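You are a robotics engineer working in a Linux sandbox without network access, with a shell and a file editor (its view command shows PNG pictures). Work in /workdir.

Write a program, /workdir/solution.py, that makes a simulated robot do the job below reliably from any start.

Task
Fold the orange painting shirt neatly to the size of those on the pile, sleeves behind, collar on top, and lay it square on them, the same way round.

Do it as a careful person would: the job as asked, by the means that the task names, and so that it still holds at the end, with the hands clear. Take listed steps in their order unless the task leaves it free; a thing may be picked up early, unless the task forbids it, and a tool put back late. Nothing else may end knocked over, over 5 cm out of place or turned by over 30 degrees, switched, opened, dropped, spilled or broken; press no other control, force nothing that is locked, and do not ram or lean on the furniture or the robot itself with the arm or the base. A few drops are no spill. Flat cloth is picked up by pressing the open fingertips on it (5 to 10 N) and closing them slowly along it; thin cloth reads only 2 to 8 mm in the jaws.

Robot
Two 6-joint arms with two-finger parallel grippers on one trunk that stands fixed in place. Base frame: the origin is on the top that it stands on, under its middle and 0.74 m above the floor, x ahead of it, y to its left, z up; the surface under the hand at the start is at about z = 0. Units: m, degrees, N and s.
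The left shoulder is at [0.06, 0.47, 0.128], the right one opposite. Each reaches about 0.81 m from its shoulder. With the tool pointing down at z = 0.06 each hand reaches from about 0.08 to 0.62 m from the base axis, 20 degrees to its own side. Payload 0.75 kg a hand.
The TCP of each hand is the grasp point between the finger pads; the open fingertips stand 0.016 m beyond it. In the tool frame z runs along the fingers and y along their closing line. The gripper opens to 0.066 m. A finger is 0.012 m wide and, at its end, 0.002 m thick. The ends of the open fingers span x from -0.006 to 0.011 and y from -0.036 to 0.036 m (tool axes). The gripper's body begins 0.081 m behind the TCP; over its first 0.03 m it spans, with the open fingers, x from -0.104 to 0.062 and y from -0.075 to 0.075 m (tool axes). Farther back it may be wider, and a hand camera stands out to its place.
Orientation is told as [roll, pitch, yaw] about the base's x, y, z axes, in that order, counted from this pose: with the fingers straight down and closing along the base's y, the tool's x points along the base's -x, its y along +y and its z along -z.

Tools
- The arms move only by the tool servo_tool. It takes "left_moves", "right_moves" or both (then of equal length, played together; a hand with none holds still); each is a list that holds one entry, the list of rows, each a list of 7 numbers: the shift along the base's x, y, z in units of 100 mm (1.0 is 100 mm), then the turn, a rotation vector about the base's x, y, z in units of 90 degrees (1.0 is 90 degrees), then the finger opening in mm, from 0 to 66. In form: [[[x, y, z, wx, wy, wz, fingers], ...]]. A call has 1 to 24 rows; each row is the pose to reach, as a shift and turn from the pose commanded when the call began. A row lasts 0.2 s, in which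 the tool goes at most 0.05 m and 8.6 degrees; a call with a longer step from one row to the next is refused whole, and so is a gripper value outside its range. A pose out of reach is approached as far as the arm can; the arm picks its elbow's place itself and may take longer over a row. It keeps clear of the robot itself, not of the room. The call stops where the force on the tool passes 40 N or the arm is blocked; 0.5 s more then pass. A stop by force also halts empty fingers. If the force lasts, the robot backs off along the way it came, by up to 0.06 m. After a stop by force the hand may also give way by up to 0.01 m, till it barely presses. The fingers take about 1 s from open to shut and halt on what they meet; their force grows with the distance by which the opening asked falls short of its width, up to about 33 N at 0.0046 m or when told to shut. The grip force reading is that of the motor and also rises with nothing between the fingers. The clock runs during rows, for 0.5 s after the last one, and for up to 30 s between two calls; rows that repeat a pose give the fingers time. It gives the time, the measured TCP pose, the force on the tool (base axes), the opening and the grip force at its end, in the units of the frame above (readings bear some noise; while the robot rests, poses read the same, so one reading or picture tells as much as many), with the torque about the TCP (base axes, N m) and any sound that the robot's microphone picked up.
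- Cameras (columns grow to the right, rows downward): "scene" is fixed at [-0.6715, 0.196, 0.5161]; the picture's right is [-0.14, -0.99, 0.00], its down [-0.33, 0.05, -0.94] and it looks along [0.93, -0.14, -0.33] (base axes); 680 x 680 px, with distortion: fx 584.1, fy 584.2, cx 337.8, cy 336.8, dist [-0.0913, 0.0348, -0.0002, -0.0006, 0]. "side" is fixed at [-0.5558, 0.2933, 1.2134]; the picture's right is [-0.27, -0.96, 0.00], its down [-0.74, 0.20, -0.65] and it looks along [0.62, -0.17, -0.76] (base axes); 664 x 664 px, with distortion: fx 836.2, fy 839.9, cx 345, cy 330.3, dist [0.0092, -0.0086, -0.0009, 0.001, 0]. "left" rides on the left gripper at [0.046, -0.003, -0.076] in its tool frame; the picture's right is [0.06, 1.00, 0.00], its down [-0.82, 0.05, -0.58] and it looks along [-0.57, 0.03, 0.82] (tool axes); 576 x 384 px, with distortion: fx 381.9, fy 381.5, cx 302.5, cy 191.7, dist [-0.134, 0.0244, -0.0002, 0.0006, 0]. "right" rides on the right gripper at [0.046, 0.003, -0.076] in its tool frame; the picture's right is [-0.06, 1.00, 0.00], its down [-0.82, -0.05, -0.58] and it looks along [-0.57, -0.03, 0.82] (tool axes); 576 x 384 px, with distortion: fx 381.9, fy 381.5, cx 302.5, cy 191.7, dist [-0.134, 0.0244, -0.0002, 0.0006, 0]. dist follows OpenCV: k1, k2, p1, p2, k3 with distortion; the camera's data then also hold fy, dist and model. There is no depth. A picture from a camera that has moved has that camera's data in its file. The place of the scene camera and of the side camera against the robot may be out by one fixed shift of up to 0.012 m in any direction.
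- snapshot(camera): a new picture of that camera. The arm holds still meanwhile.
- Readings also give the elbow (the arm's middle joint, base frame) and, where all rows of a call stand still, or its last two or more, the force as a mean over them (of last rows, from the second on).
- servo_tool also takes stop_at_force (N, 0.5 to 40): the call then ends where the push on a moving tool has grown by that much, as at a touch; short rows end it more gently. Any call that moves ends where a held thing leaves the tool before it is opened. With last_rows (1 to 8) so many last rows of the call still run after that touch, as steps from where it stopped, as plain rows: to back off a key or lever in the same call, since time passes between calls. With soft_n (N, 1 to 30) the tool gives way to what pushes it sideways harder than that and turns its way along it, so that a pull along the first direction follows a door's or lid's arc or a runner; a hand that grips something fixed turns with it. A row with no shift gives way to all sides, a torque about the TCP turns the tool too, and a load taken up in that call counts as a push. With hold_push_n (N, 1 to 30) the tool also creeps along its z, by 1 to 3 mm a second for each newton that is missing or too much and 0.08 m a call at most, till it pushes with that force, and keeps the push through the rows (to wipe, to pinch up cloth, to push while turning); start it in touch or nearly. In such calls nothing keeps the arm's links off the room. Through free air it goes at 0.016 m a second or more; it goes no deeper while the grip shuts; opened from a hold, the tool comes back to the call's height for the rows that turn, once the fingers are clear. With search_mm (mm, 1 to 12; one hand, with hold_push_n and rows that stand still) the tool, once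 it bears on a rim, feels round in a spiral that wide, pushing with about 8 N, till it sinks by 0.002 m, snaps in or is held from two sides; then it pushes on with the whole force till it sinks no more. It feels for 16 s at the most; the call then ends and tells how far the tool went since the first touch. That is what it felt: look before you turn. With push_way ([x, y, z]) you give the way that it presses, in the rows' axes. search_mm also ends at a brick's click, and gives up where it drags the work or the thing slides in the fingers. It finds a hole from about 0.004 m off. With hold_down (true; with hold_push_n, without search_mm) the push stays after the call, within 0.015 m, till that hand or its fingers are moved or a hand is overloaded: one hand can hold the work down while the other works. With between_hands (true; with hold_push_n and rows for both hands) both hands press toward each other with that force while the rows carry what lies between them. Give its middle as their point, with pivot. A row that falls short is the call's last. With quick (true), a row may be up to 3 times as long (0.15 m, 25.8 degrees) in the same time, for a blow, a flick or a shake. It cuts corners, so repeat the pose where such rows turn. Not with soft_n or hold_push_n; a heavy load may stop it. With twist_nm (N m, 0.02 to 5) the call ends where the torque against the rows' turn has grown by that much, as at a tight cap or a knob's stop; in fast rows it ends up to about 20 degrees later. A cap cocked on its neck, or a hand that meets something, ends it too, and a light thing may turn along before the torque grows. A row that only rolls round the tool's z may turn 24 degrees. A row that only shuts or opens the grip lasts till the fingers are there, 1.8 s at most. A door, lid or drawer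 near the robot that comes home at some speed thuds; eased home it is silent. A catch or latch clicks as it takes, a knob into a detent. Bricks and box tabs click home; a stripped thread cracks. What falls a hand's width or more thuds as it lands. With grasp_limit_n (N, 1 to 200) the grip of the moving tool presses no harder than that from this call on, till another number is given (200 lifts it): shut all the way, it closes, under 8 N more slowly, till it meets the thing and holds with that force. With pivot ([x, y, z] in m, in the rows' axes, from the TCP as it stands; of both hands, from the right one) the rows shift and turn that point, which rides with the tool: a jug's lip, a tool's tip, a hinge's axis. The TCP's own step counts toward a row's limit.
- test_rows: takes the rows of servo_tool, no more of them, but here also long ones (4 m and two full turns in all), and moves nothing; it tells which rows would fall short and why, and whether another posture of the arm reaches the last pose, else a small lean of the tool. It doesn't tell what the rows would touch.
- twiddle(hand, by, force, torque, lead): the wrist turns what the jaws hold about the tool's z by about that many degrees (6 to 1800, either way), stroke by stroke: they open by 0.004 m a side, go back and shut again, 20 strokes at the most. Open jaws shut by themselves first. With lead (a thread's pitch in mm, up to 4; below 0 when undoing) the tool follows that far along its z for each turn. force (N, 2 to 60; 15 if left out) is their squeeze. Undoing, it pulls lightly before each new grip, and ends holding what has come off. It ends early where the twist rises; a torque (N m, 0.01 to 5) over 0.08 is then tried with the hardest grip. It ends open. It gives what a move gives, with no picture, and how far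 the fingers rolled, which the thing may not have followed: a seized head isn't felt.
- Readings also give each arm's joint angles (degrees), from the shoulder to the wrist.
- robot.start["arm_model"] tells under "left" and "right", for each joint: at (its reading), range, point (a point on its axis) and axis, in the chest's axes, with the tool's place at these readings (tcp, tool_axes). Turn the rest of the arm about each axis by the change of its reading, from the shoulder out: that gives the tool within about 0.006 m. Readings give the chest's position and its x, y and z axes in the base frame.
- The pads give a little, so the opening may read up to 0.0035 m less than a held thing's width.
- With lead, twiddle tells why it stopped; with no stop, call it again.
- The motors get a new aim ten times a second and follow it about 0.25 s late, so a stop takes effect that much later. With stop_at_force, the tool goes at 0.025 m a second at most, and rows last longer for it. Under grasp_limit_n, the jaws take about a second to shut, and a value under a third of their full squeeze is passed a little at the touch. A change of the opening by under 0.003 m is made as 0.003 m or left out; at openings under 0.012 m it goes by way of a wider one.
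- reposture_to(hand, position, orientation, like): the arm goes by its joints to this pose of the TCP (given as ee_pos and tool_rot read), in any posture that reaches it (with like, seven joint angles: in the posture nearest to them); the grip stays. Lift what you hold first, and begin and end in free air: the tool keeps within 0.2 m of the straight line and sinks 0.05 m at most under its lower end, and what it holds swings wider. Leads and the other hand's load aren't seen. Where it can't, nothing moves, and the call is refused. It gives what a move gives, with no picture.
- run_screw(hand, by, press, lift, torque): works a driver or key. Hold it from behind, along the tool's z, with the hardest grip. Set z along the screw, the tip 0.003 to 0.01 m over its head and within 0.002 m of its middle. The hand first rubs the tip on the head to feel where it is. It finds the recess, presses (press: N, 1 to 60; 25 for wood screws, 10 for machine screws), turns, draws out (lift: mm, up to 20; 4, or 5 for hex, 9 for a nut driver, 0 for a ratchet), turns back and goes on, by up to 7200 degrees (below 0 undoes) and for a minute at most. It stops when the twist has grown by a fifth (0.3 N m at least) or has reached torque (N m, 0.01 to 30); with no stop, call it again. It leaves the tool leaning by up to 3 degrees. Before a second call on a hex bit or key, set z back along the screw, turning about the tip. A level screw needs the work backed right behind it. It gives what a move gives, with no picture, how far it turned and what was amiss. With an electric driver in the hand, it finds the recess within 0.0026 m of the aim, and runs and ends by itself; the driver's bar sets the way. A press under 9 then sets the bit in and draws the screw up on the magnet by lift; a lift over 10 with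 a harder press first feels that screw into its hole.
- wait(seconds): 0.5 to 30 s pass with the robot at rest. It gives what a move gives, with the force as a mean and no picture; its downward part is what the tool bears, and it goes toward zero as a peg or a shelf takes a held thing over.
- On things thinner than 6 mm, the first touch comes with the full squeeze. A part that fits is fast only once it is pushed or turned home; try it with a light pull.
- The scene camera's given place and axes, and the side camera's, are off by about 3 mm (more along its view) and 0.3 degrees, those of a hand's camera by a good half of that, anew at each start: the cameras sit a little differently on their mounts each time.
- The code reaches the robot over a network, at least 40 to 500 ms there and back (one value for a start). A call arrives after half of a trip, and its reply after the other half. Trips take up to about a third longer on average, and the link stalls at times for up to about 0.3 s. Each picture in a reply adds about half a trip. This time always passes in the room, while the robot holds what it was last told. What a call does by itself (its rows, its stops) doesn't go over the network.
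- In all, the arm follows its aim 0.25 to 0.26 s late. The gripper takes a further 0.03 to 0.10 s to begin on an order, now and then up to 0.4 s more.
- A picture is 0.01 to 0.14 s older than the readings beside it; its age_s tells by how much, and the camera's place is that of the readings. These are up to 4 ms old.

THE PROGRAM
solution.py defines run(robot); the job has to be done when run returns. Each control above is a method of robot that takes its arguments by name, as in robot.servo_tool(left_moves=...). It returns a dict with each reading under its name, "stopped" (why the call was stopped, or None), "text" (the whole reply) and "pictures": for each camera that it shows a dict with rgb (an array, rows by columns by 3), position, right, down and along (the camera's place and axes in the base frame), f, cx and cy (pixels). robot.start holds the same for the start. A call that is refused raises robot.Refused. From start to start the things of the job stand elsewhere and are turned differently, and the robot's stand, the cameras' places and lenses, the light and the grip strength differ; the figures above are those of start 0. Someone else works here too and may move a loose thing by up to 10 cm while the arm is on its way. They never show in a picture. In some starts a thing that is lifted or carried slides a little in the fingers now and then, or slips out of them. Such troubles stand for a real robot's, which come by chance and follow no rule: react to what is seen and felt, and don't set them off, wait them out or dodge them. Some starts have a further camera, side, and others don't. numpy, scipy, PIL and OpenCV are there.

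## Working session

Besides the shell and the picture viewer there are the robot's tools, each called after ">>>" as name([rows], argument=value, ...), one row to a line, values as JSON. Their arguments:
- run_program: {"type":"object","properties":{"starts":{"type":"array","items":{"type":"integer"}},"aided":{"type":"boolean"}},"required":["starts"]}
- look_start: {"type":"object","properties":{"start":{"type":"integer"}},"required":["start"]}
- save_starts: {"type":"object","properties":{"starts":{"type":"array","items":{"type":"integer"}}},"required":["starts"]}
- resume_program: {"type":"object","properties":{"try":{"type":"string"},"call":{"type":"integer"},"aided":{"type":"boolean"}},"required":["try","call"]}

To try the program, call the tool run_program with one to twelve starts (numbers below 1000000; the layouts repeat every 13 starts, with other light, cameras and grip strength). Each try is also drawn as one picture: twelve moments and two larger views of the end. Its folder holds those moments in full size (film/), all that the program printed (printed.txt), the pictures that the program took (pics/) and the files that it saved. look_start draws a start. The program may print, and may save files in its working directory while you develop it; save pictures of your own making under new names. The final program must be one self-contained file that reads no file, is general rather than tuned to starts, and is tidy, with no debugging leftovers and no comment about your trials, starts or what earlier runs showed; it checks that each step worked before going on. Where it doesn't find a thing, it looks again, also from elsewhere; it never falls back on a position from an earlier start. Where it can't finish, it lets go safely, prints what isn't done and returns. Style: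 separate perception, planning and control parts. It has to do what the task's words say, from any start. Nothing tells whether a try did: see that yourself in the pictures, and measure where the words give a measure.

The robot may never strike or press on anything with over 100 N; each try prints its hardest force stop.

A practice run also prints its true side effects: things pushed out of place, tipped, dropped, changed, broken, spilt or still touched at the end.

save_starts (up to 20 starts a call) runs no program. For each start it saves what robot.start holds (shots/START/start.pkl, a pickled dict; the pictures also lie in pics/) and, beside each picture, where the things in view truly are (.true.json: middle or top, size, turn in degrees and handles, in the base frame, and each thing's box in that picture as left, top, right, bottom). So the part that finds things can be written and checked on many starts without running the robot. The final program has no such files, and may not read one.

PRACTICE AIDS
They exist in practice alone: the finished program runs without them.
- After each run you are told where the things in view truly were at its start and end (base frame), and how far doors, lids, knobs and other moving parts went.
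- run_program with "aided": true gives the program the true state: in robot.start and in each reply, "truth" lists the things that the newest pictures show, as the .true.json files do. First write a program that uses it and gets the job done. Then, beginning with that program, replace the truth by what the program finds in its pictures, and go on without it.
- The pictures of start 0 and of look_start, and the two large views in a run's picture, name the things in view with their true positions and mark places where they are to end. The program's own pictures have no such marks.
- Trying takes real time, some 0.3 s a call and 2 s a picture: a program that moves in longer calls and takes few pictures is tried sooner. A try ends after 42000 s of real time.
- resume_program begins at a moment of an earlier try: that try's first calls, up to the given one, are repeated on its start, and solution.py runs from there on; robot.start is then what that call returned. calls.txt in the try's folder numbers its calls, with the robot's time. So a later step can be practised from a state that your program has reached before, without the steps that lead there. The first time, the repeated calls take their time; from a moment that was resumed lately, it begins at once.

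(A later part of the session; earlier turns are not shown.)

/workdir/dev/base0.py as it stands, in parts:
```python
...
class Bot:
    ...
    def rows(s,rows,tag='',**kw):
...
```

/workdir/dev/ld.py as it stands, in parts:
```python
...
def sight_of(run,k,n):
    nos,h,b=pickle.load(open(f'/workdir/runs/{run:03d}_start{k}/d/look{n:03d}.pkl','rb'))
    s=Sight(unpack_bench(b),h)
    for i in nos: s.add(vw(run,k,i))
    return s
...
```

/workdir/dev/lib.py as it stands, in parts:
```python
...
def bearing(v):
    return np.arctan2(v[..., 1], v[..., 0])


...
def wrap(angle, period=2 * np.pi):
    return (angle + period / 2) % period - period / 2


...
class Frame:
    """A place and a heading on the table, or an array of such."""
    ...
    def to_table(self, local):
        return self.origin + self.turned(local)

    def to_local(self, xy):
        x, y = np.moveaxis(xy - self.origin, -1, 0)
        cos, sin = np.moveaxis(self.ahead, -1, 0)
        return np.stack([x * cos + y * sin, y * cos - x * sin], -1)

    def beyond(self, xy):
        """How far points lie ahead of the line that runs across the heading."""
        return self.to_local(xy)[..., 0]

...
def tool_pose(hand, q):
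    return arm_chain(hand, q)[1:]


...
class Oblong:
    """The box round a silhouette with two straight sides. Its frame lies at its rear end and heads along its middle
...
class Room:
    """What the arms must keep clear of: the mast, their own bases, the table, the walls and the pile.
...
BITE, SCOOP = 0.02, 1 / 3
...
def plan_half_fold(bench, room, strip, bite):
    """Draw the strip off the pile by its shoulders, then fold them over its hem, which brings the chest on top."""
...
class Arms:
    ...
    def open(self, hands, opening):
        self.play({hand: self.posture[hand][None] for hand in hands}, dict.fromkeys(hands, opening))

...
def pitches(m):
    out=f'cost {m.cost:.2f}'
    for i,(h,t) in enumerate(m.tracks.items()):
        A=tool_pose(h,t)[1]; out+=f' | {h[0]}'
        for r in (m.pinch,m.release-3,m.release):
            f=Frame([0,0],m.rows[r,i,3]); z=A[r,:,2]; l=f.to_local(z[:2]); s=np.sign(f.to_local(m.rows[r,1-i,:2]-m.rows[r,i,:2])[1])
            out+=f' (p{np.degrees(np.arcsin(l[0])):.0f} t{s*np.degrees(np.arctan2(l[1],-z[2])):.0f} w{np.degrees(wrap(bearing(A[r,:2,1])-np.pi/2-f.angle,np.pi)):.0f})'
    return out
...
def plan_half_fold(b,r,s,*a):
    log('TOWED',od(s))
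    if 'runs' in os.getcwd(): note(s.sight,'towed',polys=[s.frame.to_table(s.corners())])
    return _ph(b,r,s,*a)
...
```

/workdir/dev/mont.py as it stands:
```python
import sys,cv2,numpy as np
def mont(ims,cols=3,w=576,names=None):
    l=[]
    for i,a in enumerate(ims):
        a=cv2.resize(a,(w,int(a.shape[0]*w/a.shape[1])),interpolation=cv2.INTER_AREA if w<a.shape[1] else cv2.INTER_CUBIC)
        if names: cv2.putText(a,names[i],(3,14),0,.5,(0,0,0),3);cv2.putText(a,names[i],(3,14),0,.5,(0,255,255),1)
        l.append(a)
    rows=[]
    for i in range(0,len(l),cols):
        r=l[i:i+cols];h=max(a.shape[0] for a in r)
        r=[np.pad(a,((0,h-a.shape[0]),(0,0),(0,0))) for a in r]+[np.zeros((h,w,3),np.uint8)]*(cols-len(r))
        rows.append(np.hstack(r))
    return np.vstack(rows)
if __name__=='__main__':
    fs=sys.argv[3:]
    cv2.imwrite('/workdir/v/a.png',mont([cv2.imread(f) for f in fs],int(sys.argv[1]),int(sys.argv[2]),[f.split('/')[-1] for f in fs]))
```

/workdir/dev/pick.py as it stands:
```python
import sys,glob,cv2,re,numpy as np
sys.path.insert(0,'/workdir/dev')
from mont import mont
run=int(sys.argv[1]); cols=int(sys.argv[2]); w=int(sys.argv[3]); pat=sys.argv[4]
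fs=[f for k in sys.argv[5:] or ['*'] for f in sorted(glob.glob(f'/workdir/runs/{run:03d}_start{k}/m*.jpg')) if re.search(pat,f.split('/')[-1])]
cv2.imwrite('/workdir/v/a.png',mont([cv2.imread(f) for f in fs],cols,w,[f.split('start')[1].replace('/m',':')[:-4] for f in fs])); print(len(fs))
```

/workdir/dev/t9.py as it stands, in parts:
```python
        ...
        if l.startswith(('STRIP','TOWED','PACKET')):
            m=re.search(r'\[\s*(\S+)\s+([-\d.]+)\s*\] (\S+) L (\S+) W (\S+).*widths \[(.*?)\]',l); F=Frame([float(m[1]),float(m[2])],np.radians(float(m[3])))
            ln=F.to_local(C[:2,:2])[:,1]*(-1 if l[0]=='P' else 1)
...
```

View /workdir/v/a.png

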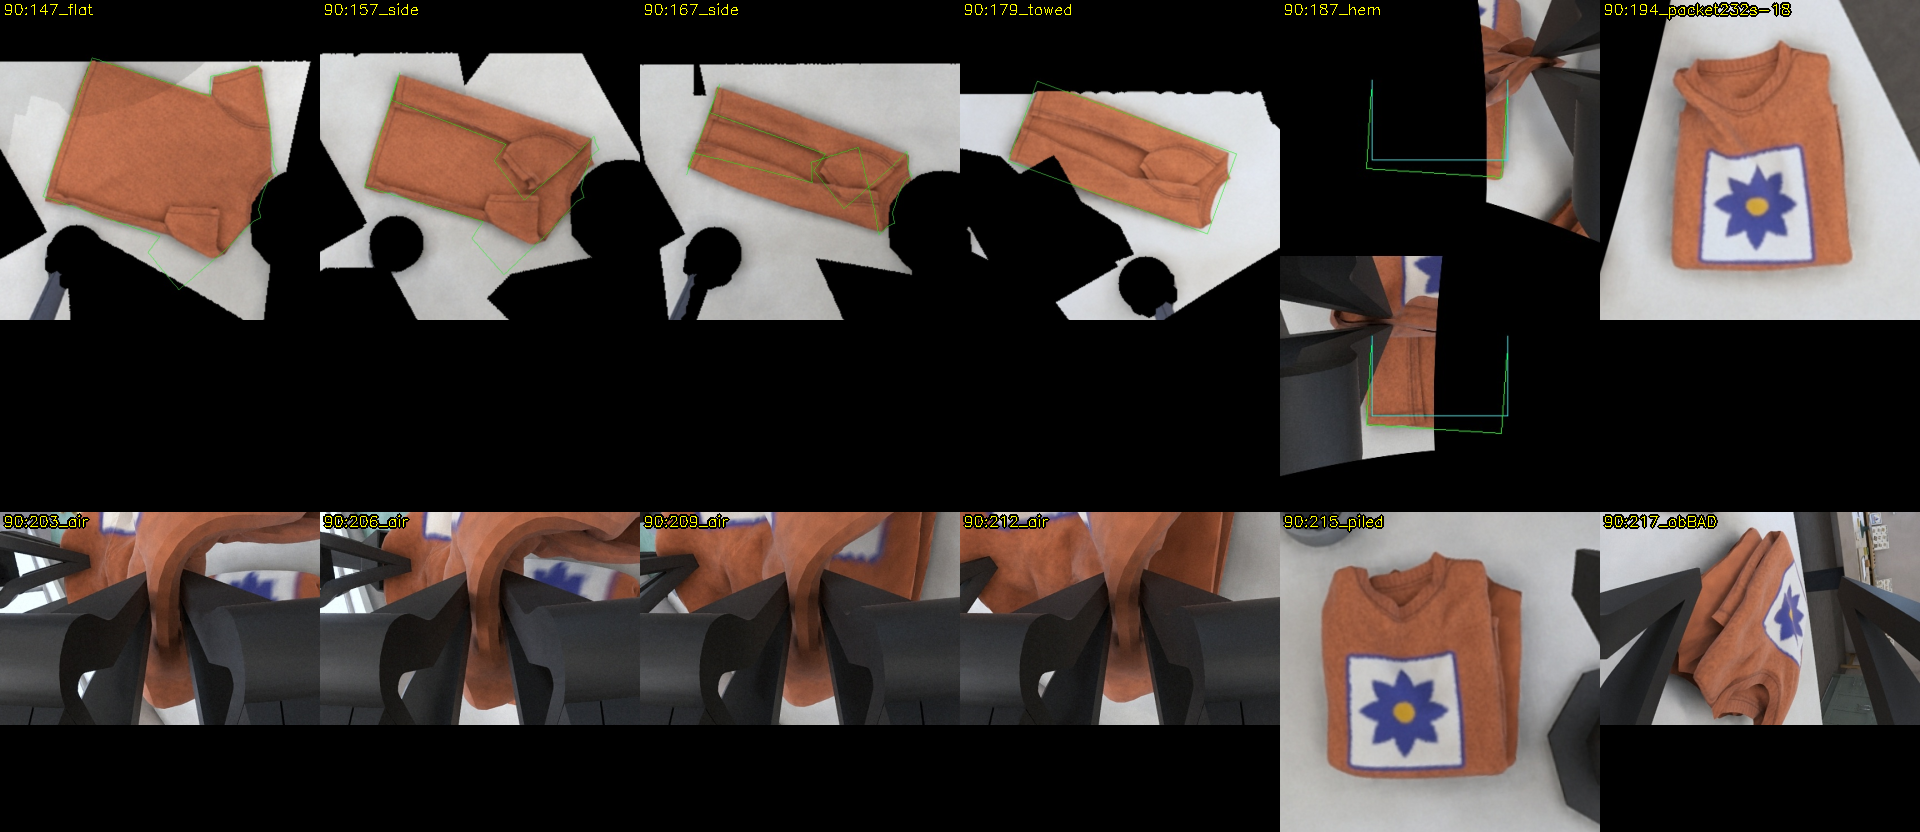

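```bash
cd /workdir/dev; cat > t20.py <<'E'
import sys,glob,pickle,re,numpy as np
from lib import *
np.set_printoptions(precision=3,suppress=True,linewidth=200)
run,k,a,b=map(int,sys.argv[1:5])
D=f'/workdir/runs/{run:03d}_start{k}/d/'
for f in sorted(glob.glob(D+'v*.pkl')):
    n=int(re.search(r'v(\d+)',f).group(1))
    if a<=n<=b:
        d=pickle.load(open(f,'rb'))
        print(n,f[-9:-4],[(t['name'][-12:],t.get('centre') or t.get('top') or t.get('middle'),t.get('turn')) for t in d['truth'] or []])
print(d['truth'])
E
./py t20.py 23 90 185 220 | cut -c1-1500; grep -E "BENCH|PACKET|PITCH" ../runs/023_start90/log.txt | cut -c1-420; sed -n 150,260p hooks.py
```

```text
186 _left [('inting shirt', [0.207, -0.083, 0.037], None), ('orange shirt', [0.099, 0.221, 0.031], None), ('orange shirt', [0.093, 0.216, 0.01], None)]
187 right [('inting shirt', [0.207, -0.083, 0.037], None), ('orange shirt', [0.099, 0.221, 0.031], None), ('orange shirt', [0.093, 0.216, 0.01], None)]
190 _left [('inting shirt', [0.234, -0.015, 0.014], None), ('orange shirt', [0.099, 0.221, 0.031], None)]
192 _left [('inting shirt', [0.234, -0.015, 0.014], None)]
194 _left [('inting shirt', [0.234, -0.015, 0.014], None)]
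203 right [('inting shirt', [0.24, 0.257, 0.19], None), ('orange shirt', [0.099, 0.221, 0.031], None), ('orange shirt', [0.093, 0.216, 0.01], None)]
206 right [('inting shirt', [0.209, 0.268, 0.148], None), ('orange shirt', [0.099, 0.221, 0.031], None), ('orange shirt', [0.093, 0.216, 0.01], None)]
209 right [('inting shirt', [0.149, 0.234, 0.099], None), ('orange shirt', [0.099, 0.221, 0.031], None), ('orange shirt', [0.093, 0.216, 0.01], None)]
212 right [('inting shirt', [0.123, 0.219, 0.068], None), ('orange shirt', [0.099, 0.221, 0.031], None), ('orange shirt', [0.093, 0.216, 0.01], None)]
215 _left [('inting shirt', [0.124, 0.194, 0.053], None), ('orange shirt', [0.099, 0.221, 0.031], None)]
217 _left [('inting shirt', [0.124, 0.194, 0.053], None), ('orange shirt', [0.099, 0.221, 0.031], None), ('orange shirt', [0.093, 0.216, 0.01], None)]
219 right [('inting shirt', [0.124, 0.194, 0.053], None), ('orange shirt', [0.099, 0.221, 0.031], None), ('orange shirt', [0.093, 0.216, 0.01], None)]
[{'name': 'orange painting shirt', 'centre': [0.124, 0.194, 0.053], 'corners': [[0.248, 0.164, 0.036], [0.158, 0.334, 0.053], [-0.023, 0.201, 0.055], [0.065, 0.07, 0.033]], 'top_z': 0.077, 'own_corners': [[0.07, 0.151, 0.05], [0.06, 0.2, 0.051], [0.11, 0.146, 0.061], [0.109, 0.123, 0.071]], 'lies_open': 0.29, 'neck': [0.033, 0.123, 0.043]}, {'name': 'folded orange shirt', 'centre': [0.099, 0.221, 0.031], 'size': [0.189, 0.229, 0.021], 'yaw': 119.0, 'tilt': 0, 'foot_top_z': [0.021, 0.042]}, {'name': 'folded orange shirt', 'centre': [0.093, 0.216, 0.01], 'size': [0.189, 0.229, 0.021], 'yaw': 116.0, 'tilt': 0, 'foot_top_z': [-0.002, 0.022]}]
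BENCH -0.258 0.401 (np.float64(-0.458), np.float64(0.651)) right [0.0997 0.2203] -150.70554930985983 0.034655540948823955 0.04699999999999992 0.189 {'left': array([-0.6,  0.3, -0. ,  0.9,  0.8,  1.1]), 'right': array([-0.6, -0.5,  0.7,  1.8, -0.6, -4.3])}
PACKET True True [ 0.194 -0.109] 63.9 L 0.232 W 0.179 bulge 0.008 tips [ 0.223  0.022  0.241 -0.02 ] widths [0.189 0.177 0.154] flower [0.0695 0.0041] ang 0.2 skew -0.018 stray 0.009 gap 0.094 [ 0.1688  0.0154  0.1618 -0.0248]
PITCH cost 3.44 | r (p-5 t23 w-0) (p-7 t33 w2) (p-0 t23 w-0) | l (p-14 t23 w-0) (p-14 t23 w-1) (p-16 t28 w-20)
Unfolding.choose=ch
_pi=Arms.pinch
def pi(self,move,*a):
    try: return _pi(self,move,*a)
    finally:
        o=self.reply
        for h in move.hands: log(f"#{Dev.calls} t={o['clock']:.1f} PINCH {h[0]}",self.tip(h,True).round(4),'aim',self.tip(h).round(4),'F',o[h+'_wrist_force'],'w',round(o[h+'_grip_width']*1e3,1),o[h+'_finger_force'],o['stopped'] or '')
Arms.pinch=pi
def resumed(robot,run,n):
    job=Job.__new__(Job); job.arms=load_arms(Proxy(robot),f'/workdir/runs/{run:03d}_start{start_no()}/d/st{n:03d}.pkl')
    job.bench=unpack_bench(Dev.state['bench']); Dev.state['bench']=job.bench; job.arms.room.pile=job.bench.pile; job.expected=Dev.state['expected']; job.misses=0; job.moves=Dev.state.get('moves',0); job.stacked=False
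    job.cameras={h:job.arms.view(h) for h in HANDS}; job.lookouts={h:Lookouts(v,Room()) for h,v in job.cameras.items()}
    return job
def closeup(v,c,ang,h,name):
    cv2.imwrite(f'm{Dev.calls:03d}_{name}.jpg',v.sample(at_height(Frame(c,ang).to_table(lattice([-.17,-.17],[.17,.17],.0006)),h))[::-1,::-1,::-1])
def oblique(job,c,h,name):
    arms=job.arms
    for hand in HANDS:
        P=at_height(c,h); places=P+.27*unit(at_height(heading(np.arange(24)*np.pi/12),.6))
        q,pl,_=camera_postures(job.cameras[hand],places,unit(P-places),arms.room)
        pair={hand:q,OTHER[hand]:PARKED}; ok=(gap_between_arms(pair['left'],pair['right'])>.05)&((arm_balls(hand,q)[...,2]-BALL_RADII).min(-1)>.095)
        if not ok.any(): continue
        q=q[ok]; arms.take_up({hand:q[np.argmin(np.abs(q[:,5])+np.abs(q[:,3]))]}); cv2.imwrite(f'm{Dev.calls+1:03d}_{name}.jpg',arms.view(hand).rgb[...,::-1])

_isf=is_flat
def is_flat(sight,lie,ease=0):
    r=_isf(sight,lie,ease)
    if (r or lie.folds) and 'runs' in os.getcwd():
        note(sight,('side' if lie.folds else 'flat')+('' if r else 'BAD'),lie); log('halfwidths',[(-f.beyond(lie.place([[0,0],[.42,0]]))-FOLD_LOSS).round(3) for f in lie.folds])
    return r
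def od(o): return f'{o.frame.origin.round(3)} {np.degrees(wrap(o.frame.angle)):.1f} L {o.length:.3f} W {o.width:.3f} bulge {o.bulge:.3f} tips {o.tips.ravel()} widths {np.diff(o.limits([.02,o.length/2,o.length-.05],1),axis=0)[0]}'
_pt,_ph,_il,_oh,_st=plan_towing,plan_half_fold,Packet.is_sound,overhang,Job.stack
def plan_towing(b,r,s,*a): log('STRIP',od(s)); return _pt(b,r,s,*a)
def plan_half_fold(b,r,s,*a):
    log('TOWED',od(s))
    if 'runs' in os.getcwd(): note(s.sight,'towed',polys=[s.frame.to_table(s.corners())])
    return _ph(b,r,s,*a)
def il(s,pile,ease):
    r=_il(s,pile,ease); Dev.packet=s; t=shirt_truth()
    log('PACKET',r,s.is_square(pile,ease),od(s),'flower',s.frame.to_local(s.chest.origin),'ang',np.degrees(wrap(s.chest.angle-s.frame.angle)).round(1),f'skew {s.skew:.3f} stray {s.stray:.3f} gap {pile.distance(s.frame.to_table(s.tips)).min():.3f}',t and s.frame.to_local(np.array(t['own_corners'])[:2,:2]).ravel())
    if 'runs' in os.getcwd(): closeup(s.sight.views[0],s.frame.to_table([.115,0]),s.frame.angle,.018,('packet' if r else 'BAD')+f'{s.length*1e3:.0f}s{s.skew*1e3:.0f}')
    return r
Packet.is_sound=il
def overhang(v,pile):
    r=_oh(v,pile); c=find_chest(v,pile.height+PACKET_HEIGHT,pile.frame.origin); f=Dev.packet.frame; T=place_on_pile(pile,Dev.packet)
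    log('TOP overhang',round(r,3),'shift',T.to_local(f.to_table([.11,0]))-[.11,0],'turn',np.degrees(wrap(f.angle-T.angle)).round(1),'gaps',np.abs(pile.frame.to_local(f.to_table(Dev.packet.corners()))-pile.frame.to_local(pile.corners())).max().round(3))
    closeup(v,pile.corners().mean(0),pile.frame.angle,pile.height+.02,'piled'); return r
_run=run
def run(robot):
    try: _run(Proxy(robot))
    except TimeUp: print('dev time limit')
```

```bash
cd /workdir/dev; cat > t21.py <<'E'
import sys,glob,pickle,re,numpy as np,ast
from lib import *
np.set_printoptions(precision=3,suppress=True,linewidth=200)
for run in map(int,sys.argv[1:]):
  for D in sorted(glob.glob(f'/workdir/runs/{run:03d}_start*/')):
    k=int(re.search(r'start(\d+)',D).group(1)); L=open(D+'log.txt').read().split('\n')
    idx=[i for i,l in enumerate(L) if l.startswith('MOVE carrying')]
    for i in idx:
        seg=L[i+1:i+70]; j=next((n for n,l in enumerate(seg) if l.startswith('held')),None)
        if j is None or 'True' not in seg[j]: continue
        vs=[int(re.match(r'#(\d+)',l).group(1)) for l in seg[:j] if re.match(r'#\d+ view',l)]
        ve=[int(re.match(r'#(\d+)',l).group(1)) for l in seg[j:] if re.match(r'#\d+ view',l)]
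        if not vs or not ve: continue
        def tr(n):
            T=pickle.load(open(glob.glob(D+f'd/v{n:03d}*')[0],'rb'))['truth']
            return next(t for t in T if 'painting' in t['name']),max([t for t in T if 'folded' in t['name']],key=lambda t:t['centre'][2],default=None)
        (a,pa),(b,pb)=tr(vs[-1]),tr(ve[0]); p=pb or pa
        if p is None: continue
        f=Frame(p['centre'][:2],np.radians(p['yaw']+90))
        if f.beyond(np.array(b['neck'][:2]))<0: f=Frame(f.origin,f.angle+np.pi)
        def ext(t):
            C=f.to_local(np.array(t['corners'])[:,:2]); C=C[np.argsort(C[:,0])]
            return np.r_[C[:2,0].mean(),C[2:,0].mean(),np.sort(C[:2,1]),np.sort(C[2:,1]),f.to_local(np.array(t['neck'][:2]))]*1e3
        w=[re.search(r' w ([\d.]+)',l).group(1) for l in seg[:j] if 'PINCH' in l]
        top=next((l for l in seg[j:j+14] if l.startswith('TOP')),'')
        print(run,k,k%13,ve[0],'air',ext(a).round().astype(int),'end',ext(b).round().astype(int),'z',round((b['top_z']-p['foot_top_z'][1])*1e3),w,top[4:19])
E
./py t21.py 23
```

```text
23 78 0 501 air [-104   83 -101   85  -73   53   96   16] end [-102   98 -101   85  -84   88  103   18] z 41 ['6.2', '7.8'] overhang 0.009 
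23 79 1 237 air [-110   83  -81  103  -63   62   77   25] end [-110   94  -83  104  -73   89   86   20] z 37 ['7.5', '8.4'] overhang 0.008 
23 79 1 385 air [-101   91  -84  102  -56   80   81   -3] end [-99 113 -86 102 -91  62  88  -3] z 43 ['7.5', '8.7'] overhang 0.01 s
23 79 1 563 air [-109   85  -92  107  -55   83   93   17] end [-105  109  -96  105  -71   93   95   21] z 34 ['7.8', '7.0'] overhang 0.01 s
23 80 2 296 air [-97  90 -86  93 -75  72 102  -5] end [-94 100 -86  95 -86  82 107  -4] z 51 ['6.7', '7.0'] overhang 0.008 
23 80 2 555 air [-99  90 -74 103 -69  66  93  -9] end [-98  99 -73 103 -81  87 101  -7] z 47 ['8.6', '8.3'] overhang 0.018 
23 81 3 239 air [-93  86 -90 102 -61  68  90 -18] end [-88 112 -95  99 -88  70  95 -16] z 43 ['7.0', '8.5'] overhang 0.007 
23 81 3 473 air [-101   81  -63  127  -72   75   90    0] end [-100  101  -68  127  -85   89  102   12] z 44 ['7.0', '7.8'] overhang 0.029 
23 82 4 173 air [-105   62 -106   82  -66   71   86    0] end [ -99   97 -105   88  -86   92  105    7] z 45 ['8.1', '8.5'] overhang 0.011 
23 82 4 368 air [-100   82  -97   95  -37   83   89   12] end [-99 100 -96  96 -78  99 109  17] z 42 ['7.4', '6.7'] overhang 0.007 
23 82 4 514 air [-97  78 -86 100 -71  61  84  10] end [-94  95 -88 100 -84  98  98   3] z 44 ['6.7', '8.1'] overhang 0.005 
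23 83 5 184 air [-121   33 -112   61  -91   93   55   -2] end [-103   80  -99   81  -94   83   81   -6] z 51 ['6.7', '7.1'] overhang 0.033 
23 83 5 371 air [-106   62 -108   79  -76   89   43    6] end [-104   80 -110   82  -58   89   45    6] z 43 ['7.6', '7.6'] 
23 83 5 619 air [ -95   70 -126   60  -39   88   55   15] end [ -97   87 -126   63  -52   93   57   19] z 54 ['7.3', '8.3'] overhang 0.027 
23 84 6 213 air [-127   69    2  141 -105   40   55  -34] end [-128   88    8  138  -99   44   56  -34] z 54 ['7.6', '6.0'] 
23 84 6 460 air [-115   67 -107   68  -66  117   86    9] end [-107   80 -106   87  -74  115   90   11] z 47 ['5.6', '7.2'] overhang 0.019 
23 84 6 655 air [-94  81 -98  94 -43  68 106   6] end [ -82  103 -118   93  -75   70  109    1] z 50 ['7.6', '8.4'] 
23 85 7 485 air [-115   68  -94  101 -102   92   74    4] end [-114   88  -96  100 -100   96   83    2] z 41 ['7.0', '8.6'] overhang 0.011 
23 86 8 229 air [-96  71 -88 108 -58  98  97  14] end [-93 105 -97 107 -61 111 114  20] z 48 ['7.6', '7.6'] overhang 0.016 
23 86 8 495 air [-103   88  -87   99  -17   88  103   24] end [-98 109 -90  98 -62 100 109  35] z 43 ['7.4', '8.4'] overhang 0.016 
23 87 9 366 air [-114   91  -89  100  -95   57   93   15] end [-109  103  -93   96  -85   90  102   14] z 37 ['7.8', '7.5'] overhang 0.006 
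23 88 10 221 air [ -96   93 -106   92  -79   60   99  -19] end [ -96  104 -109   92  -92   78  103  -19] z 49 ['7.7', '8.8'] overhang 0.016 
23 88 10 425 air [-106   92 -102   99  -60   88   97   13] end [-104  103 -104   98  -75   93  100   15] z 38 ['6.2', '6.8'] overhang 0.011 
23 90 12 215 air [-107   93  -83  111  -64   74   94   14] end [-105  110  -70  122  -42  116  105   54] z 35 ['9.4', '7.4'] overhang 0.032 
```

```bash
cd /workdir/dev; cat > t22.py <<'E'
import sys,glob,pickle,re,numpy as np,ast
from lib import *
np.set_printoptions(precision=3,suppress=True,linewidth=200)
for run in map(int,sys.argv[1:]):
  for D in sorted(glob.glob(f'/workdir/runs/{run:03d}_start*/')):
    k=int(re.search(r'start(\d+)',D).group(1)); L=open(D+'log.txt').read().split('\n')
    idx=[i for i,l in enumerate(L) if l.startswith('MOVE carrying')]
    for i in idx:
        seg=L[i+1:i+70]; j=next((n for n,l in enumerate(seg) if l.startswith('held')),None)
        if j is None or 'True' not in seg[j]: continue
        v0=[int(re.match(r'#(\d+)',l).group(1)) for l in L[:i] if re.match(r'#\d+ view',l)][-1]
        pk=[l for l in L[:i] if l.startswith('PACKET')][-1]; m=re.search(r'\[ *(\S+) +(\S+?) *\] (\S+) L (\S+) W (\S+)',pk); x,y,a,Ln,W=map(float,m.groups()); F=Frame([x,y],np.radians(a))
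        g=np.array(ast.literal_eval(L[i].split('from ')[1].split(' to ')[0])); e=np.array(ast.literal_eval(L[i].split(' to ')[1]))
        ve=[int(re.match(r'#(\d+)',l).group(1)) for l in seg[j:] if re.match(r'#\d+ view',l)]
        if not ve: continue
        def tr(n):
            T=pickle.load(open(glob.glob(D+f'd/v{n:03d}*')[0],'rb'))['truth']
            return next(t for t in T if 'painting' in t['name']),max([t for t in T if 'folded' in t['name']],key=lambda t:t['centre'][2],default=None)
        (a,pa),(b,pb)=tr(v0),tr(ve[0])
        G=Frame(e[:,:2].mean(0),F.angle+bearing(e[0,:2]-e[1,:2])-bearing(g[0,:2]-g[1,:2])); T=Frame(G.to_table(-F.to_local(g[:,:2].mean(0))),G.angle)
        def ext(t,f):
            C=f.to_local(np.array(t['corners'])[:,:2]); C=C[np.argsort(C[:,0])]
            return np.r_[C[:2,0].mean(),C[2:,0].mean(),f.beyond(np.array(t['neck'][:2])),f.beyond(np.array(t['own_corners'])[:2,:2]).mean()]*1e3
        print(run,k,k%13,ve[0],'L',Ln,'W',W,'grip',round(1e3*F.beyond(g[:,:2].mean(0))),'rear/front/neck/hem table',ext(a,F).round().astype(int),'pile',ext(b,T).round().astype(int),'top',round(1e3*a['top_z']),pb and round((b['top_z']-pb['foot_top_z'][1])*1e3))
E
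./py t22.py 22 23
```

```text
22 67 2 186 L 0.251 W 0.171 grip 122 rear/front/neck/hem table [  4 222 233 153] pile [ -5 155 108  45] top 40 53
22 69 4 181 L 0.233 W 0.194 grip 140 rear/front/neck/hem table [  2 219 225 156] pile [ -3 198 201  76] top 40 46
22 72 7 272 L 0.225 W 0.187 grip 148 rear/front/neck/hem table [  6 219 221 164] pile [  2 203 195  83] top 42 54
22 74 9 176 L 0.23 W 0.186 grip 143 rear/front/neck/hem table [ 14 208 223 174] pile [ 19 211 225 178] top 58 58
23 78 0 501 L 0.229 W 0.196 grip 154 rear/front/neck/hem table [  7 215 216 173] pile [ 11 211 216 172] top 37 41
23 79 1 237 L 0.232 W 0.183 grip 144 rear/front/neck/hem table [  6 221 224 164] pile [ 15 218 210 173] top 38 37
23 79 1 385 L 0.23 W 0.188 grip 153 rear/front/neck/hem table [ 11 220 226 178] pile [ 21 233 208 182] top 40 43
23 79 1 563 L 0.226 W 0.197 grip 157 rear/front/neck/hem table [  6 219 219 170] pile [ 14 228 214 180] top 36 34
23 80 2 296 L 0.226 W 0.185 grip 157 rear/front/neck/hem table [  4 213 220 164] pile [ 17 211 218 161] top 50 None
23 80 2 555 L 0.217 W 0.177 grip 152 rear/front/neck/hem table [  2 206 207 162] pile [ 10 208 209 163] top 48 None
23 81 3 239 L 0.225 W 0.182 grip 158 rear/front/neck/hem table [  7 214 220 168] pile [ 22 221 204 180] top 38 43
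23 81 3 473 L 0.218 W 0.183 grip 154 rear/front/neck/hem table [  2 202 206 165] pile [  7 208 208 164] top 47 44
23 82 4 173 L 0.222 W 0.191 grip 157 rear/front/neck/hem table [  7 205 215 164] pile [ 13 209 217 178] top 48 45
23 82 4 368 L 0.221 W 0.187 grip 156 rear/front/neck/hem table [  4 213 215 163] pile [ 13 212 221 177] top 42 42
23 82 4 514 L 0.218 W 0.189 grip 153 rear/front/neck/hem table [  4 202 203 188] pile [ 16 206 209 202] top 39 44
23 83 5 184 L 0.232 W 0.188 grip 152 rear/front/neck/hem table [  5 216 214 169] pile [ 40 219 219 202] top 38 51
23 83 5 371 L 0.235 W 0.192 grip 139 rear/front/neck/hem table [  8 220 231 168] pile [ 12 196 162 161] top 51 43
23 83 5 619 L 0.229 W 0.199 grip 148 rear/front/neck/hem table [  9 211 222 179] pile [ 22 205 175 173] top 40 54
23 84 6 213 L 0.233 W 0.191 grip 134 rear/front/neck/hem table [ 11 222 232 170] pile [ -7 209 177  74] top 47 54
23 84 6 460 L 0.239 W 0.208 grip 144 rear/front/neck/hem table [  9 227 234 164] pile [ 14 201 211 115] top 38 47
23 84 6 655 L 0.219 W 0.201 grip 144 rear/front/neck/hem table [ 12 211 220 168] pile [ 29 214 220 181] top 41 50
23 85 7 485 L 0.24 W 0.207 grip 143 rear/front/neck/hem table [  8 222 228 174] pile [  4 206 201 171] top 39 41
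23 86 8 229 L 0.229 W 0.193 grip 155 rear/front/neck/hem table [  5 217 222 174] pile [ 15 213 222 179] top 44 48
23 86 8 495 L 0.224 W 0.192 grip 159 rear/front/neck/hem table [  9 217 220 167] pile [  6 214 213 166] top 43 43
23 87 9 366 L 0.233 W 0.193 grip 150 rear/front/neck/hem table [  4 225 228 158] pile [ 12 224 223 164] top 35 37
23 88 10 221 L 0.222 W 0.196 grip 156 rear/front/neck/hem table [  7 207 216 165] pile [ 15 215 214 161] top 43 49
23 88 10 425 L 0.231 W 0.201 grip 152 rear/front/neck/hem table [  3 212 222 170] pile [ 12 219 216 173] top 38 38
23 90 12 215 L 0.232 W 0.179 grip 151 rear/front/neck/hem table [  3 217 222 165] pile [ 11 225 221 167] top 49 35
```

```bash
cd /workdir/dev; cat ld.py; cat tr.sh; cat t10.py | head -30; cat py; ls
```

```text
import sys,glob,pickle,os
sys.path.insert(0,'/workdir/dev')
from lib import *
from mont import mont
def ldv(f):
    d=pickle.load(open(f,'rb')); v=View.__new__(View); v.__dict__.update(d); v.rgb=cv2.imdecode(d['rgb'],1); return v
def vw(run,k,n): return ldv(glob.glob(f'/workdir/runs/{run:03d}_start{k}/d/v{n:03d}_*.pkl')[0])
def patch(v,c,ang,w,h,z=.004,s=.001):
    """picture up = heading ang"""
    i,j=np.indices((int(h/s),int(w/s))); u=heading(ang)
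    P=np.asarray(c)[:2]+((h/2-i*s)[...,None])*u+((w/2-j*s)[...,None])*across(u)
    return v.sample(at_height(P,z))[...,::-1].copy()
def grid(a,step=50):
    a=a.copy(); a[::step,::3]=(0,255,255); a[::3,::step]=(0,255,255); return a
def sight_of(run,k,n):
    nos,h,b=pickle.load(open(f'/workdir/runs/{run:03d}_start{k}/d/look{n:03d}.pkl','rb'))
    s=Sight(unpack_bench(b),h)
    for i in nos: s.add(vw(run,k,i))
    return s
def looks(run):
    import re
    return sorted((int(re.search(r'start(\d+)',f).group(1)),int(re.search(r'look(\d+)',f).group(1))) for f in glob.glob(f'/workdir/runs/{run:03d}_start*/d/look*.pkl'))
def cached(run):
    """(k,n,sight,truth) for all looks"""
    import zlib
    out=[]; os.makedirs('/tmp/c',exist_ok=True)
    for k,n in looks(run):
        f=f'/tmp/c/{run}_{k}_{n}.z'
        if not os.path.exists(f):
            s=sight_of(run,k,n); t=next((t for t in s.views[-1].truth or [] if 'painting' in t['name']),None)
            open(f,'wb').write(zlib.compress(pickle.dumps((s.rgb,s.quality.astype(np.float16),s.height,pack_bench(s.bench),t)),1))
        rgb,q,h,b,t=pickle.loads(zlib.decompress(open(f,'rb').read()))
        s=Sight(unpack_bench(b),h); s.rgb=rgb; s.quality=q.astype(float); s.trace_cloth()
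        yield k,n,s,t
#!/bin/bash
cd /workdir/dev; export OMP_NUM_THREADS=1 OPENBLAS_NUM_THREADS=1; (./py t_reach.py 0 1 2 3 4 5 6 > /tmp/a.txt 2>&1 & ./py t_reach.py 7 8 9 10 11 12 > /tmp/b.txt 2>&1; wait); cat /tmp/a.txt /tmp/b.txt | sed 's/tilt/t/g; s/ tw-\?[0-3]\b//g; s/cost //; s/ n [0-9]*//; s/ 0\./ ./g; s/r0\././g' | tr -d '\n' | sed 's/\([0-9]* lay\)/\n\1/g'; echo
import re,sys,glob,numpy as np,ast
for f in sorted(glob.glob(f'/workdir/runs/{int(sys.argv[1]):03d}_*/log.txt')):
    last=None
    for l in open(f):
        if ' view ' in l and ' C ' in l:
            m=re.match(r'#(\d+) view \w+ (\[\[.*?\]\]) (\[.*?\]) (\S+) (\S+) C (\[\[.*\]\])',l); last=[np.array(ast.literal_eval(m.group(i))) for i in(2,3,5,6)]
        if l.startswith('BENCH'):
            m=re.search(r'\[\s*(\S+)\s+(\S+)\s*\] (\S+)',l); pc=np.array([float(m.group(1)),float(m.group(2))]); pa=np.radians(float(m.group(3)))
        if l.startswith(('PACKET','TOP')):
            if l[0]=='P':
                m=re.search(r'\[\s*(\S+)\s+(\S+)\s*\] (\S+) L (\S+) W (\S+)',l); o=np.array([float(m.group(1)),float(m.group(2))]); a=np.radians(float(m.group(3))); s=f'L {m.group(4)} W {m.group(5)}'
            else: a=pa; o=pc-.1145*np.array([np.cos(a),np.sin(a)]); s='on pile        '
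            R=np.array([[np.cos(a),-np.sin(a)],[np.sin(a),np.cos(a)]]); loc=lambda P:(np.c_[(np.atleast_2d(P)[:,:2]-o)@R,np.atleast_2d(P)[:,2]]*1e3).round().astype(int)
            C=loc(last[3]); C=C[np.argsort(C[:,0])]
            print(f.split('start')[1][:-8],s,'neck',loc(last[1])[0],'corners',*C,'top',last[2],'neck-rear',loc(last[1])[0,0]-C[:2,0].mean())
#!/bin/bash
rm -f /workdir/v/a.png; PYTHONPATH=$PYTHONPATH:/workdir/dev exec python3 "$@"
base0.py
build.sh
cal1.pkl
cal1.py
cal2.py
e1.py
e2.py
e3.py
ed.py
fake.py
fakeall.sh
fsum.sh
geo.py
hooks.py
ld.py
lib.py
mont.py
p_.py
pick.py
pin.py
pin2.py
py
roll.py
rs.sh
sag.py
seq.py
sum.sh
t1.py
t10.py
t11.py
t12.py
t13.py
t14.py
t15.py
t16.py
t17.py
t18.py
t19.py
t2.py
t20.py
t21.py
t22.py
t3.py
t4.py
t5.py
t6.py
t7.py
t8.py
t9.py
t_body.py
t_reach.py
t_spots.py
tr.sh
x1.py
x2.py
x3.py
x4.py
x5.py
x6.py
x7.py
x8.py
x9.py
x_common.py
```

```bash
cd /workdir/dev; ./py pick.py 23 8 240 'packet|BAD[0-9]'
```

```text
37
```

View /workdir/v/a.png

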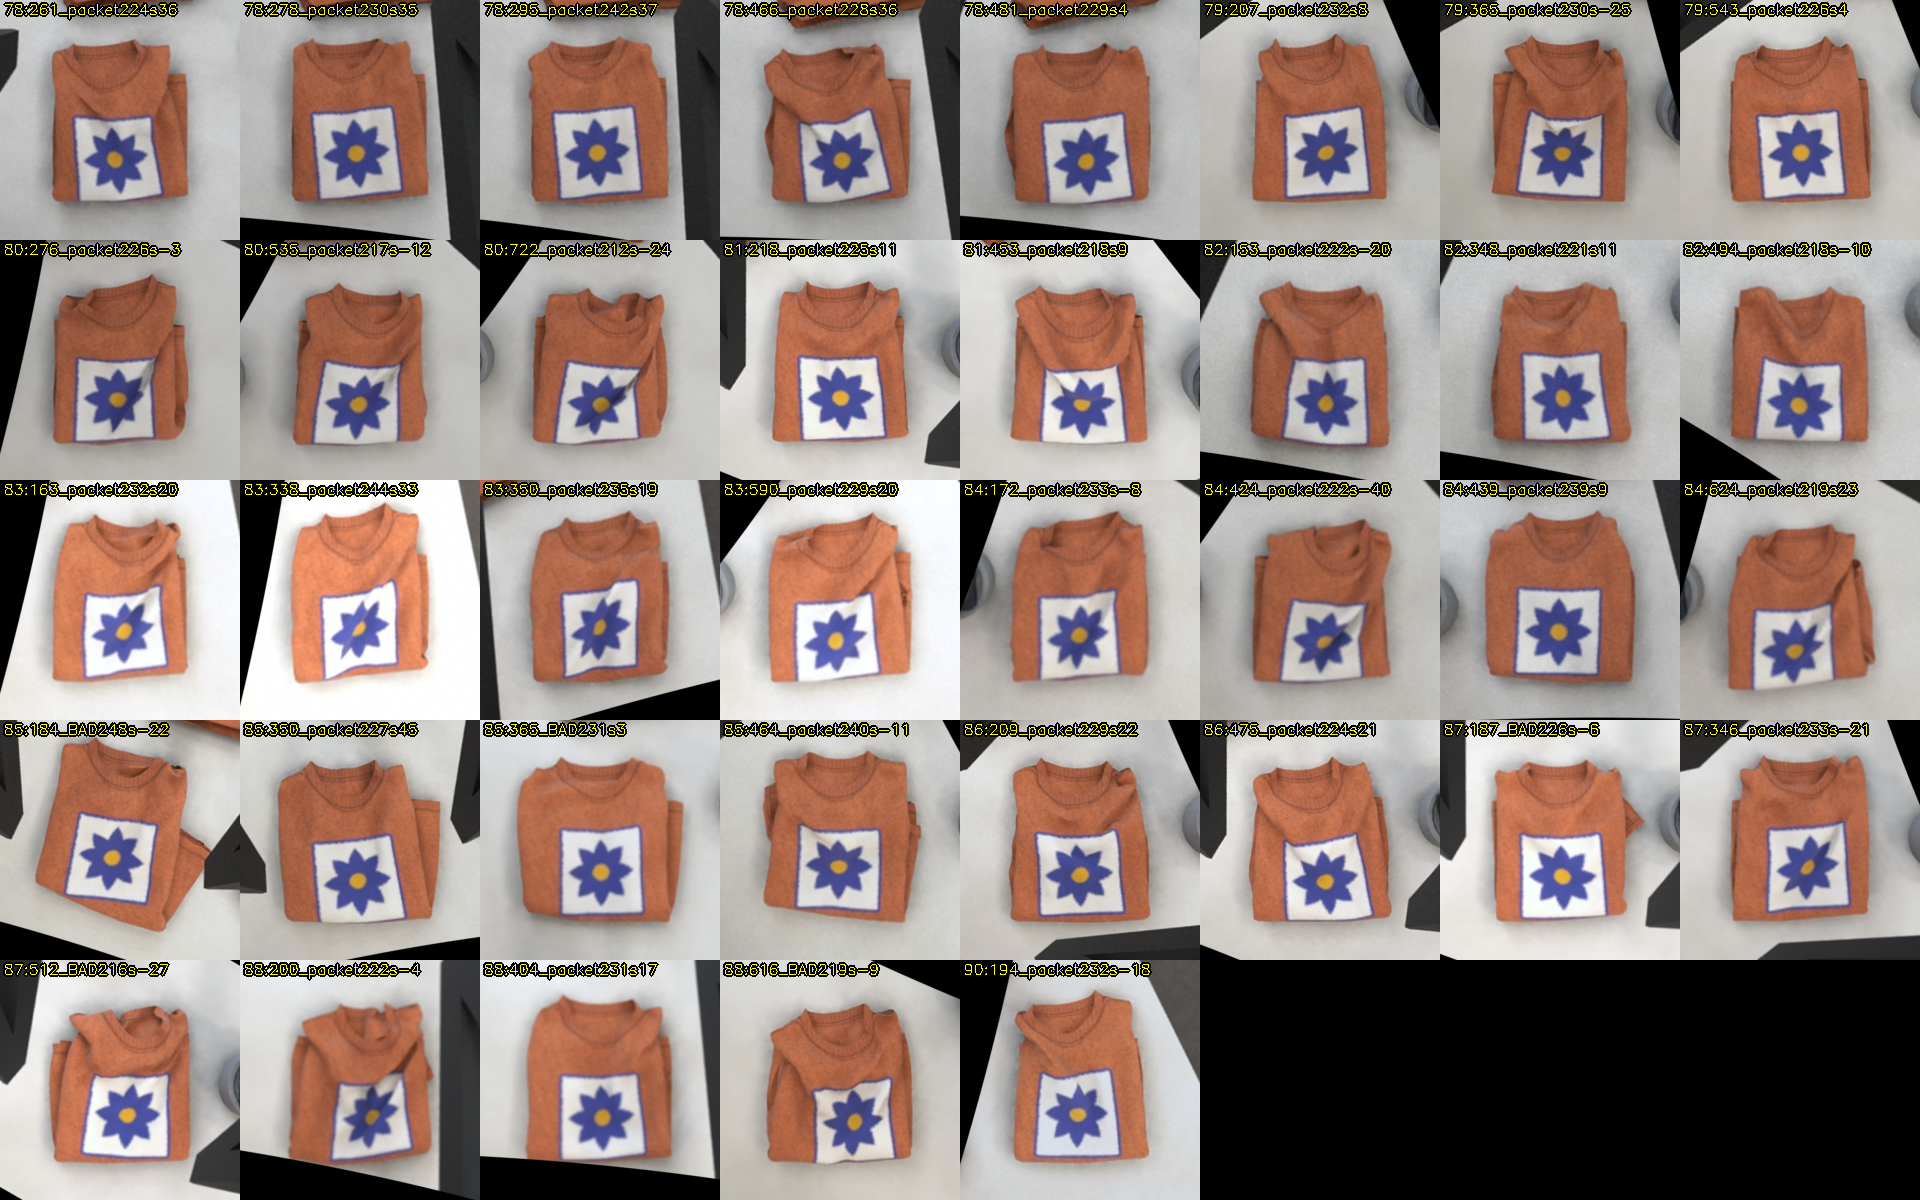

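```bash
cd /workdir/dev; cat > t23.py <<'E'
from ld import *
import re,ast
run=int(sys.argv[1])
def pit(m):
    out=''
    order=np.argsort(-Frame([0,0],m.rows[m.release,0,3]+np.pi/2).to_local(m.ends)[:,1])
    for i in order:
        h=m.hands[i]; t=m.tracks[h]; A=tool_pose(h,t)[1]; out+=f' | {h[0]}'; w0=None
        for r in (m.pinch,m.pause,m.release):
            f=Frame([0,0],m.rows[r,i,3]-np.pi/2); z=A[r,:,2]; l=f.to_local(z[:2]); s=np.sign(f.to_local(m.rows[r,1-i,:2]-m.rows[r,i,:2])[1])
            out+=f' (p{np.degrees(np.arcsin(l[0])):3.0f} t{s*np.degrees(np.arctan2(l[1],-z[2])):3.0f} w{np.degrees(wrap(bearing(A[r,:2,1])-f.angle,np.pi)):3.0f})'
    return out
for D in sorted(glob.glob(f'/workdir/runs/{run:03d}_start*/')):
    k=int(re.search(r'start(\d+)',D).group(1)); L=open(D+'log.txt').read().split('\n')
    for i,l in enumerate(L):
        if not l.startswith('MOVE half_fold'): continue
        seg=L[i+1:i+60]; j=next((n for n,x in enumerate(seg) if x.startswith('held')),None)
        if j is None or 'True' not in seg[j]: continue
        pk=next((x for x in seg[j:] if x.startswith('PACKET')),None)
        if not pk: continue
        n=[int(re.match(r'#(\d+)',x).group(1)) for x in L[:i] if re.match(r'#\d+ view',x)][-1]
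        tw=[x for x in L[:i] if x.startswith('TOWED')][-1]; a=float(re.search(r'\] (\S+) L',tw).group(1))
        s=sight_of(run,k,n); b=s.bench; m=plan_half_fold(b,Room(*b.walls,b.pile),Oblong(s,np.radians(a)),BITE)
        v=[x for x in seg[j:seg.index(pk)] if ' C ' in x][-1]; top=re.search(r'(\S+) C ',v).group(1); no=re.match(r'#(\d+)',v).group(1)
        w=[re.search(r' w ([\d.]+)',x).group(1) for x in seg[:j] if 'PINCH' in x]
        print(k,no,'top',top,'w3',re.search(r'widths \[(.*?)\]',pk).group(1).split()[-1],w,pit(m))
E
./py t23.py 23
```

```text
78 261 top 0.04 w3 0.188 ['5.9', '6.2']  | l (p  1 t 11 w -0) (p -1 t 11 w  0) (p -1 t 11 w  0) | r (p -0 t 17 w -0) (p 15 t 23 w  3) (p  0 t 16 w  0)
78 466 top 0.046 w3 0.171 ['5.1', '7.0']  | l (p  1 t 11 w -0) (p -1 t 11 w  0) (p -1 t 11 w  0) | r (p -1 t 36 w -0) (p 14 t 27 w  2) (p  1 t 26 w  0)
79 207 top 0.038 w3 0.161 ['4.9', '5.5']  | l (p  1 t 16 w -0) (p -1 t 16 w  0) (p -1 t 16 w  0) | r (p -1 t  7 w -0) (p  1 t  5 w  0) (p  1 t  1 w  0)
79 365 top 0.04 w3 0.182 ['4.6', '5.2']  | l (p -0 t 16 w  0) (p -0 t 16 w  0) (p -1 t 16 w  0) | r (p  0 t 12 w  1) (p  2 t  5 w  0) (p  0 t -2 w -0)
79 543 top 0.036 w3 0.177 ['4.1', '6.1']  | l (p  1 t 16 w -0) (p -1 t 16 w  0) (p -2 t 16 w  0) | r (p -1 t 17 w -0) (p  2 t 10 w  0) (p  1 t  3 w  0)
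80 276 top 0.05 w3 0.164 ['7.5', '6.5']  | l (p  0 t 12 w -0) (p  2 t  7 w -0) (p -0 t  5 w  0) | r (p -0 t 11 w -0) (p  0 t 11 w  0) (p  0 t 11 w  0)
80 535 top 0.048 w3 0.175 ['6.6', '3.9']  | l (p -0 t  4 w  0) (p  0 t  2 w -0) (p  0 t  5 w -0) | r (p  0 t 16 w  0) (p -0 t 16 w -0) (p -0 t 16 w -0)
80 722 top 0.049 w3 0.177 ['7.3', '3.9']  | l (p -0 t 12 w  0) (p  2 t  3 w -0) (p  0 t  1 w -0) | r (p  0 t 16 w  0) (p -0 t 16 w -0) (p -0 t 16 w -0)
81 218 top 0.038 w3 0.174 ['6.3', '4.4']  | l (p  0 t 11 w -0) (p -0 t 11 w  0) (p-10 t  8 w  1) | r (p -0 t  6 w -0) (p  0 t  6 w  0) (p  0 t  6 w  0)
81 453 top 0.047 w3 0.177 ['5.2', '4.4']  | l (p -0 t 16 w  0) (p  0 t 16 w  0) (p -9 t 14 w  1) | r (p  0 t  5 w -0) (p  0 t  3 w -0) (p  0 t  6 w -0)
82 153 top 0.048 w3 0.171 ['4.8', '1.9']  | l (p  0 t 11 w -0) (p -0 t 11 w  0) (p -0 t 11 w  0) | r (p -0 t 26 w -0) (p 16 t 19 w  2) (p  0 t  7 w  0)
82 348 top 0.042 w3 0.167 ['5.2', '3.0']  | l (p  0 t 11 w  0) (p  0 t 11 w  0) (p -0 t 11 w  0) | r (p -0 t 17 w -0) (p 16 t 19 w  2) (p  0 t  3 w -0)
82 494 top 0.039 w3 0.184 ['1.9', '1.9']  | l (p -0 t 11 w  0) (p  0 t 11 w -0) (p  0 t 11 w -0) | r (p  0 t 22 w  0) (p 16 t 19 w  2) (p -0 t  3 w -0)
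83 163 top 0.038 w3 0.166 ['6.0', '4.1']  | l (p -0 t  8 w  0) (p  6 t 12 w -1) (p  0 t  3 w -0) | r (p  0 t 16 w  0) (p -0 t 16 w -0) (p -0 t 16 w -0)
83 338 top 0.05 w3 0.17 ['4.3', '2.2']  | l (p  0 t  5 w -0) (p  3 t  7 w -0) (p -0 t  3 w  0) | r (p -0 t 16 w -0) (p  0 t 16 w  0) (p  0 t 16 w  0)
83 590 top 0.038 w3 0.194 ['6.6', '7.0']  | l (p  0 t  7 w -0) (p  6 t 11 w -1) (p -0 t  2 w  0) | r (p -0 t 16 w -0) (p  0 t 16 w  0) (p  0 t 16 w  0)
84 172 top 0.05 w3 0.179 ['3.6', '2.4']  | l (p  0 t  3 w -0) (p  5 t  2 w -1) (p -0 t-10 w  0) | r (p -0 t 16 w -0) (p  0 t 18 w  0) (p  0 t 26 w  0)
84 424 top 0.04 w3 0.19 ['6.8', '2.0']  | l (p -1 t 17 w -0) (p  3 t  7 w -0) (p  1 t  3 w -0) | r (p  1 t 16 w  0) (p -1 t 16 w -0) (p -1 t 16 w -0)
84 624 top 0.041 w3 0.172 ['6.4', '4.8']  | l (p -0 t 12 w  0) (p  4 t  3 w -0) (p  0 t -3 w -0) | r (p  0 t 16 w  0) (p -0 t 17 w -0) (p -0 t 21 w -0)
85 184 top 0.039 w3 0.183 ['5.7', '7.7']  | l (p -1 t 11 w  0) (p  1 t 11 w -0) (p  1 t 11 w -0) | r (p  1 t  5 w  0) (p 10 t  9 w  1) (p -1 t  3 w -0)
85 350 top 0.037 w3 0.188 ['4.4', '2.0']  | l (p -0 t 11 w  0) (p  0 t 11 w -0) (p  0 t 11 w -0) | r (p  0 t 26 w  0) (p 11 t 28 w  1) (p -0 t 26 w -0)
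85 464 top 0.039 w3 0.198 ['3.3', '3.3']  | l (p  0 t 11 w -0) (p -0 t 11 w  0) (p -0 t 11 w  0) | r (p -0 t 13 w -0) (p  8 t 14 w  1) (p  0 t  6 w  0)
86 209 top 0.044 w3 0.175 ['6.0', '6.0']  | l (p -0 t 16 w  0) (p  0 t 16 w -0) (p -8 t 13 w  1) | r (p  0 t 18 w  1) (p  1 t 10 w  0) (p -0 t  3 w -0)
86 475 top 0.043 w3 0.176 ['4.6', '4.4']  | l (p  1 t 11 w -0) (p -1 t 11 w  0) (p -7 t  9 w  1) | r (p -1 t 22 w -0) (p  1 t 12 w  0) (p  1 t 11 w  0)
87 187 top 0.036 w3 0.182 ['5.3', '5.4']  | l (p  0 t 16 w -0) (p -0 t 16 w  0) (p -8 t 13 w  1) | r (p -0 t 18 w -0) (p  1 t 10 w  0) (p  0 t  5 w  0)
87 346 top 0.035 w3 0.175 ['7.7', '6.5']  | l (p -0 t 16 w  0) (p  0 t 16 w -0) (p -9 t 12 w  1) | r (p  0 t 22 w  0) (p  3 t 12 w  0) (p -0 t  3 w -0)
87 512 top 0.042 w3 0.19 ['5.3', '2.4']  | l (p -0 t 16 w  0) (p -0 t 16 w  0) (p -7 t 14 w  1) | r (p -0 t 13 w -0) (p  1 t  7 w  0) (p  0 t  3 w -0)
88 200 top 0.043 w3 0.178 ['5.5', '2.0']  | l (p -0 t 16 w  0) (p  0 t 16 w -0) (p  0 t 16 w -0) | r (p  0 t  5 w  0) (p 10 t  9 w  1) (p -0 t  3 w -0)
88 404 top 0.038 w3 0.183 ['3.3', '3.7']  | l (p  0 t 11 w -0) (p -0 t 11 w  0) (p -0 t 11 w  0) | r (p -0 t 13 w -0) (p 12 t 15 w  2) (p  0 t  3 w  0)
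88 616 top 0.047 w3 0.191 ['5.9', '4.2']  | l (p -0 t 11 w  0) (p -0 t 11 w  0) (p  0 t 11 w  0) | r (p -0 t 22 w -0) (p 17 t 19 w  2) (p -0 t 11 w -0)
90 194 top 0.049 w3 0.154 ['6.2', '5.1']  | l (p  1 t -4 w -0) (p -1 t  3 w  0) (p -1 t  6 w  0) | r (p -1 t 21 w -0) (p  1 t 16 w  0) (p  1 t 16 w  0)
```

```bash
cd /workdir/dev; ./py pick.py 23 6 320 'piled'
```

```text
21
```

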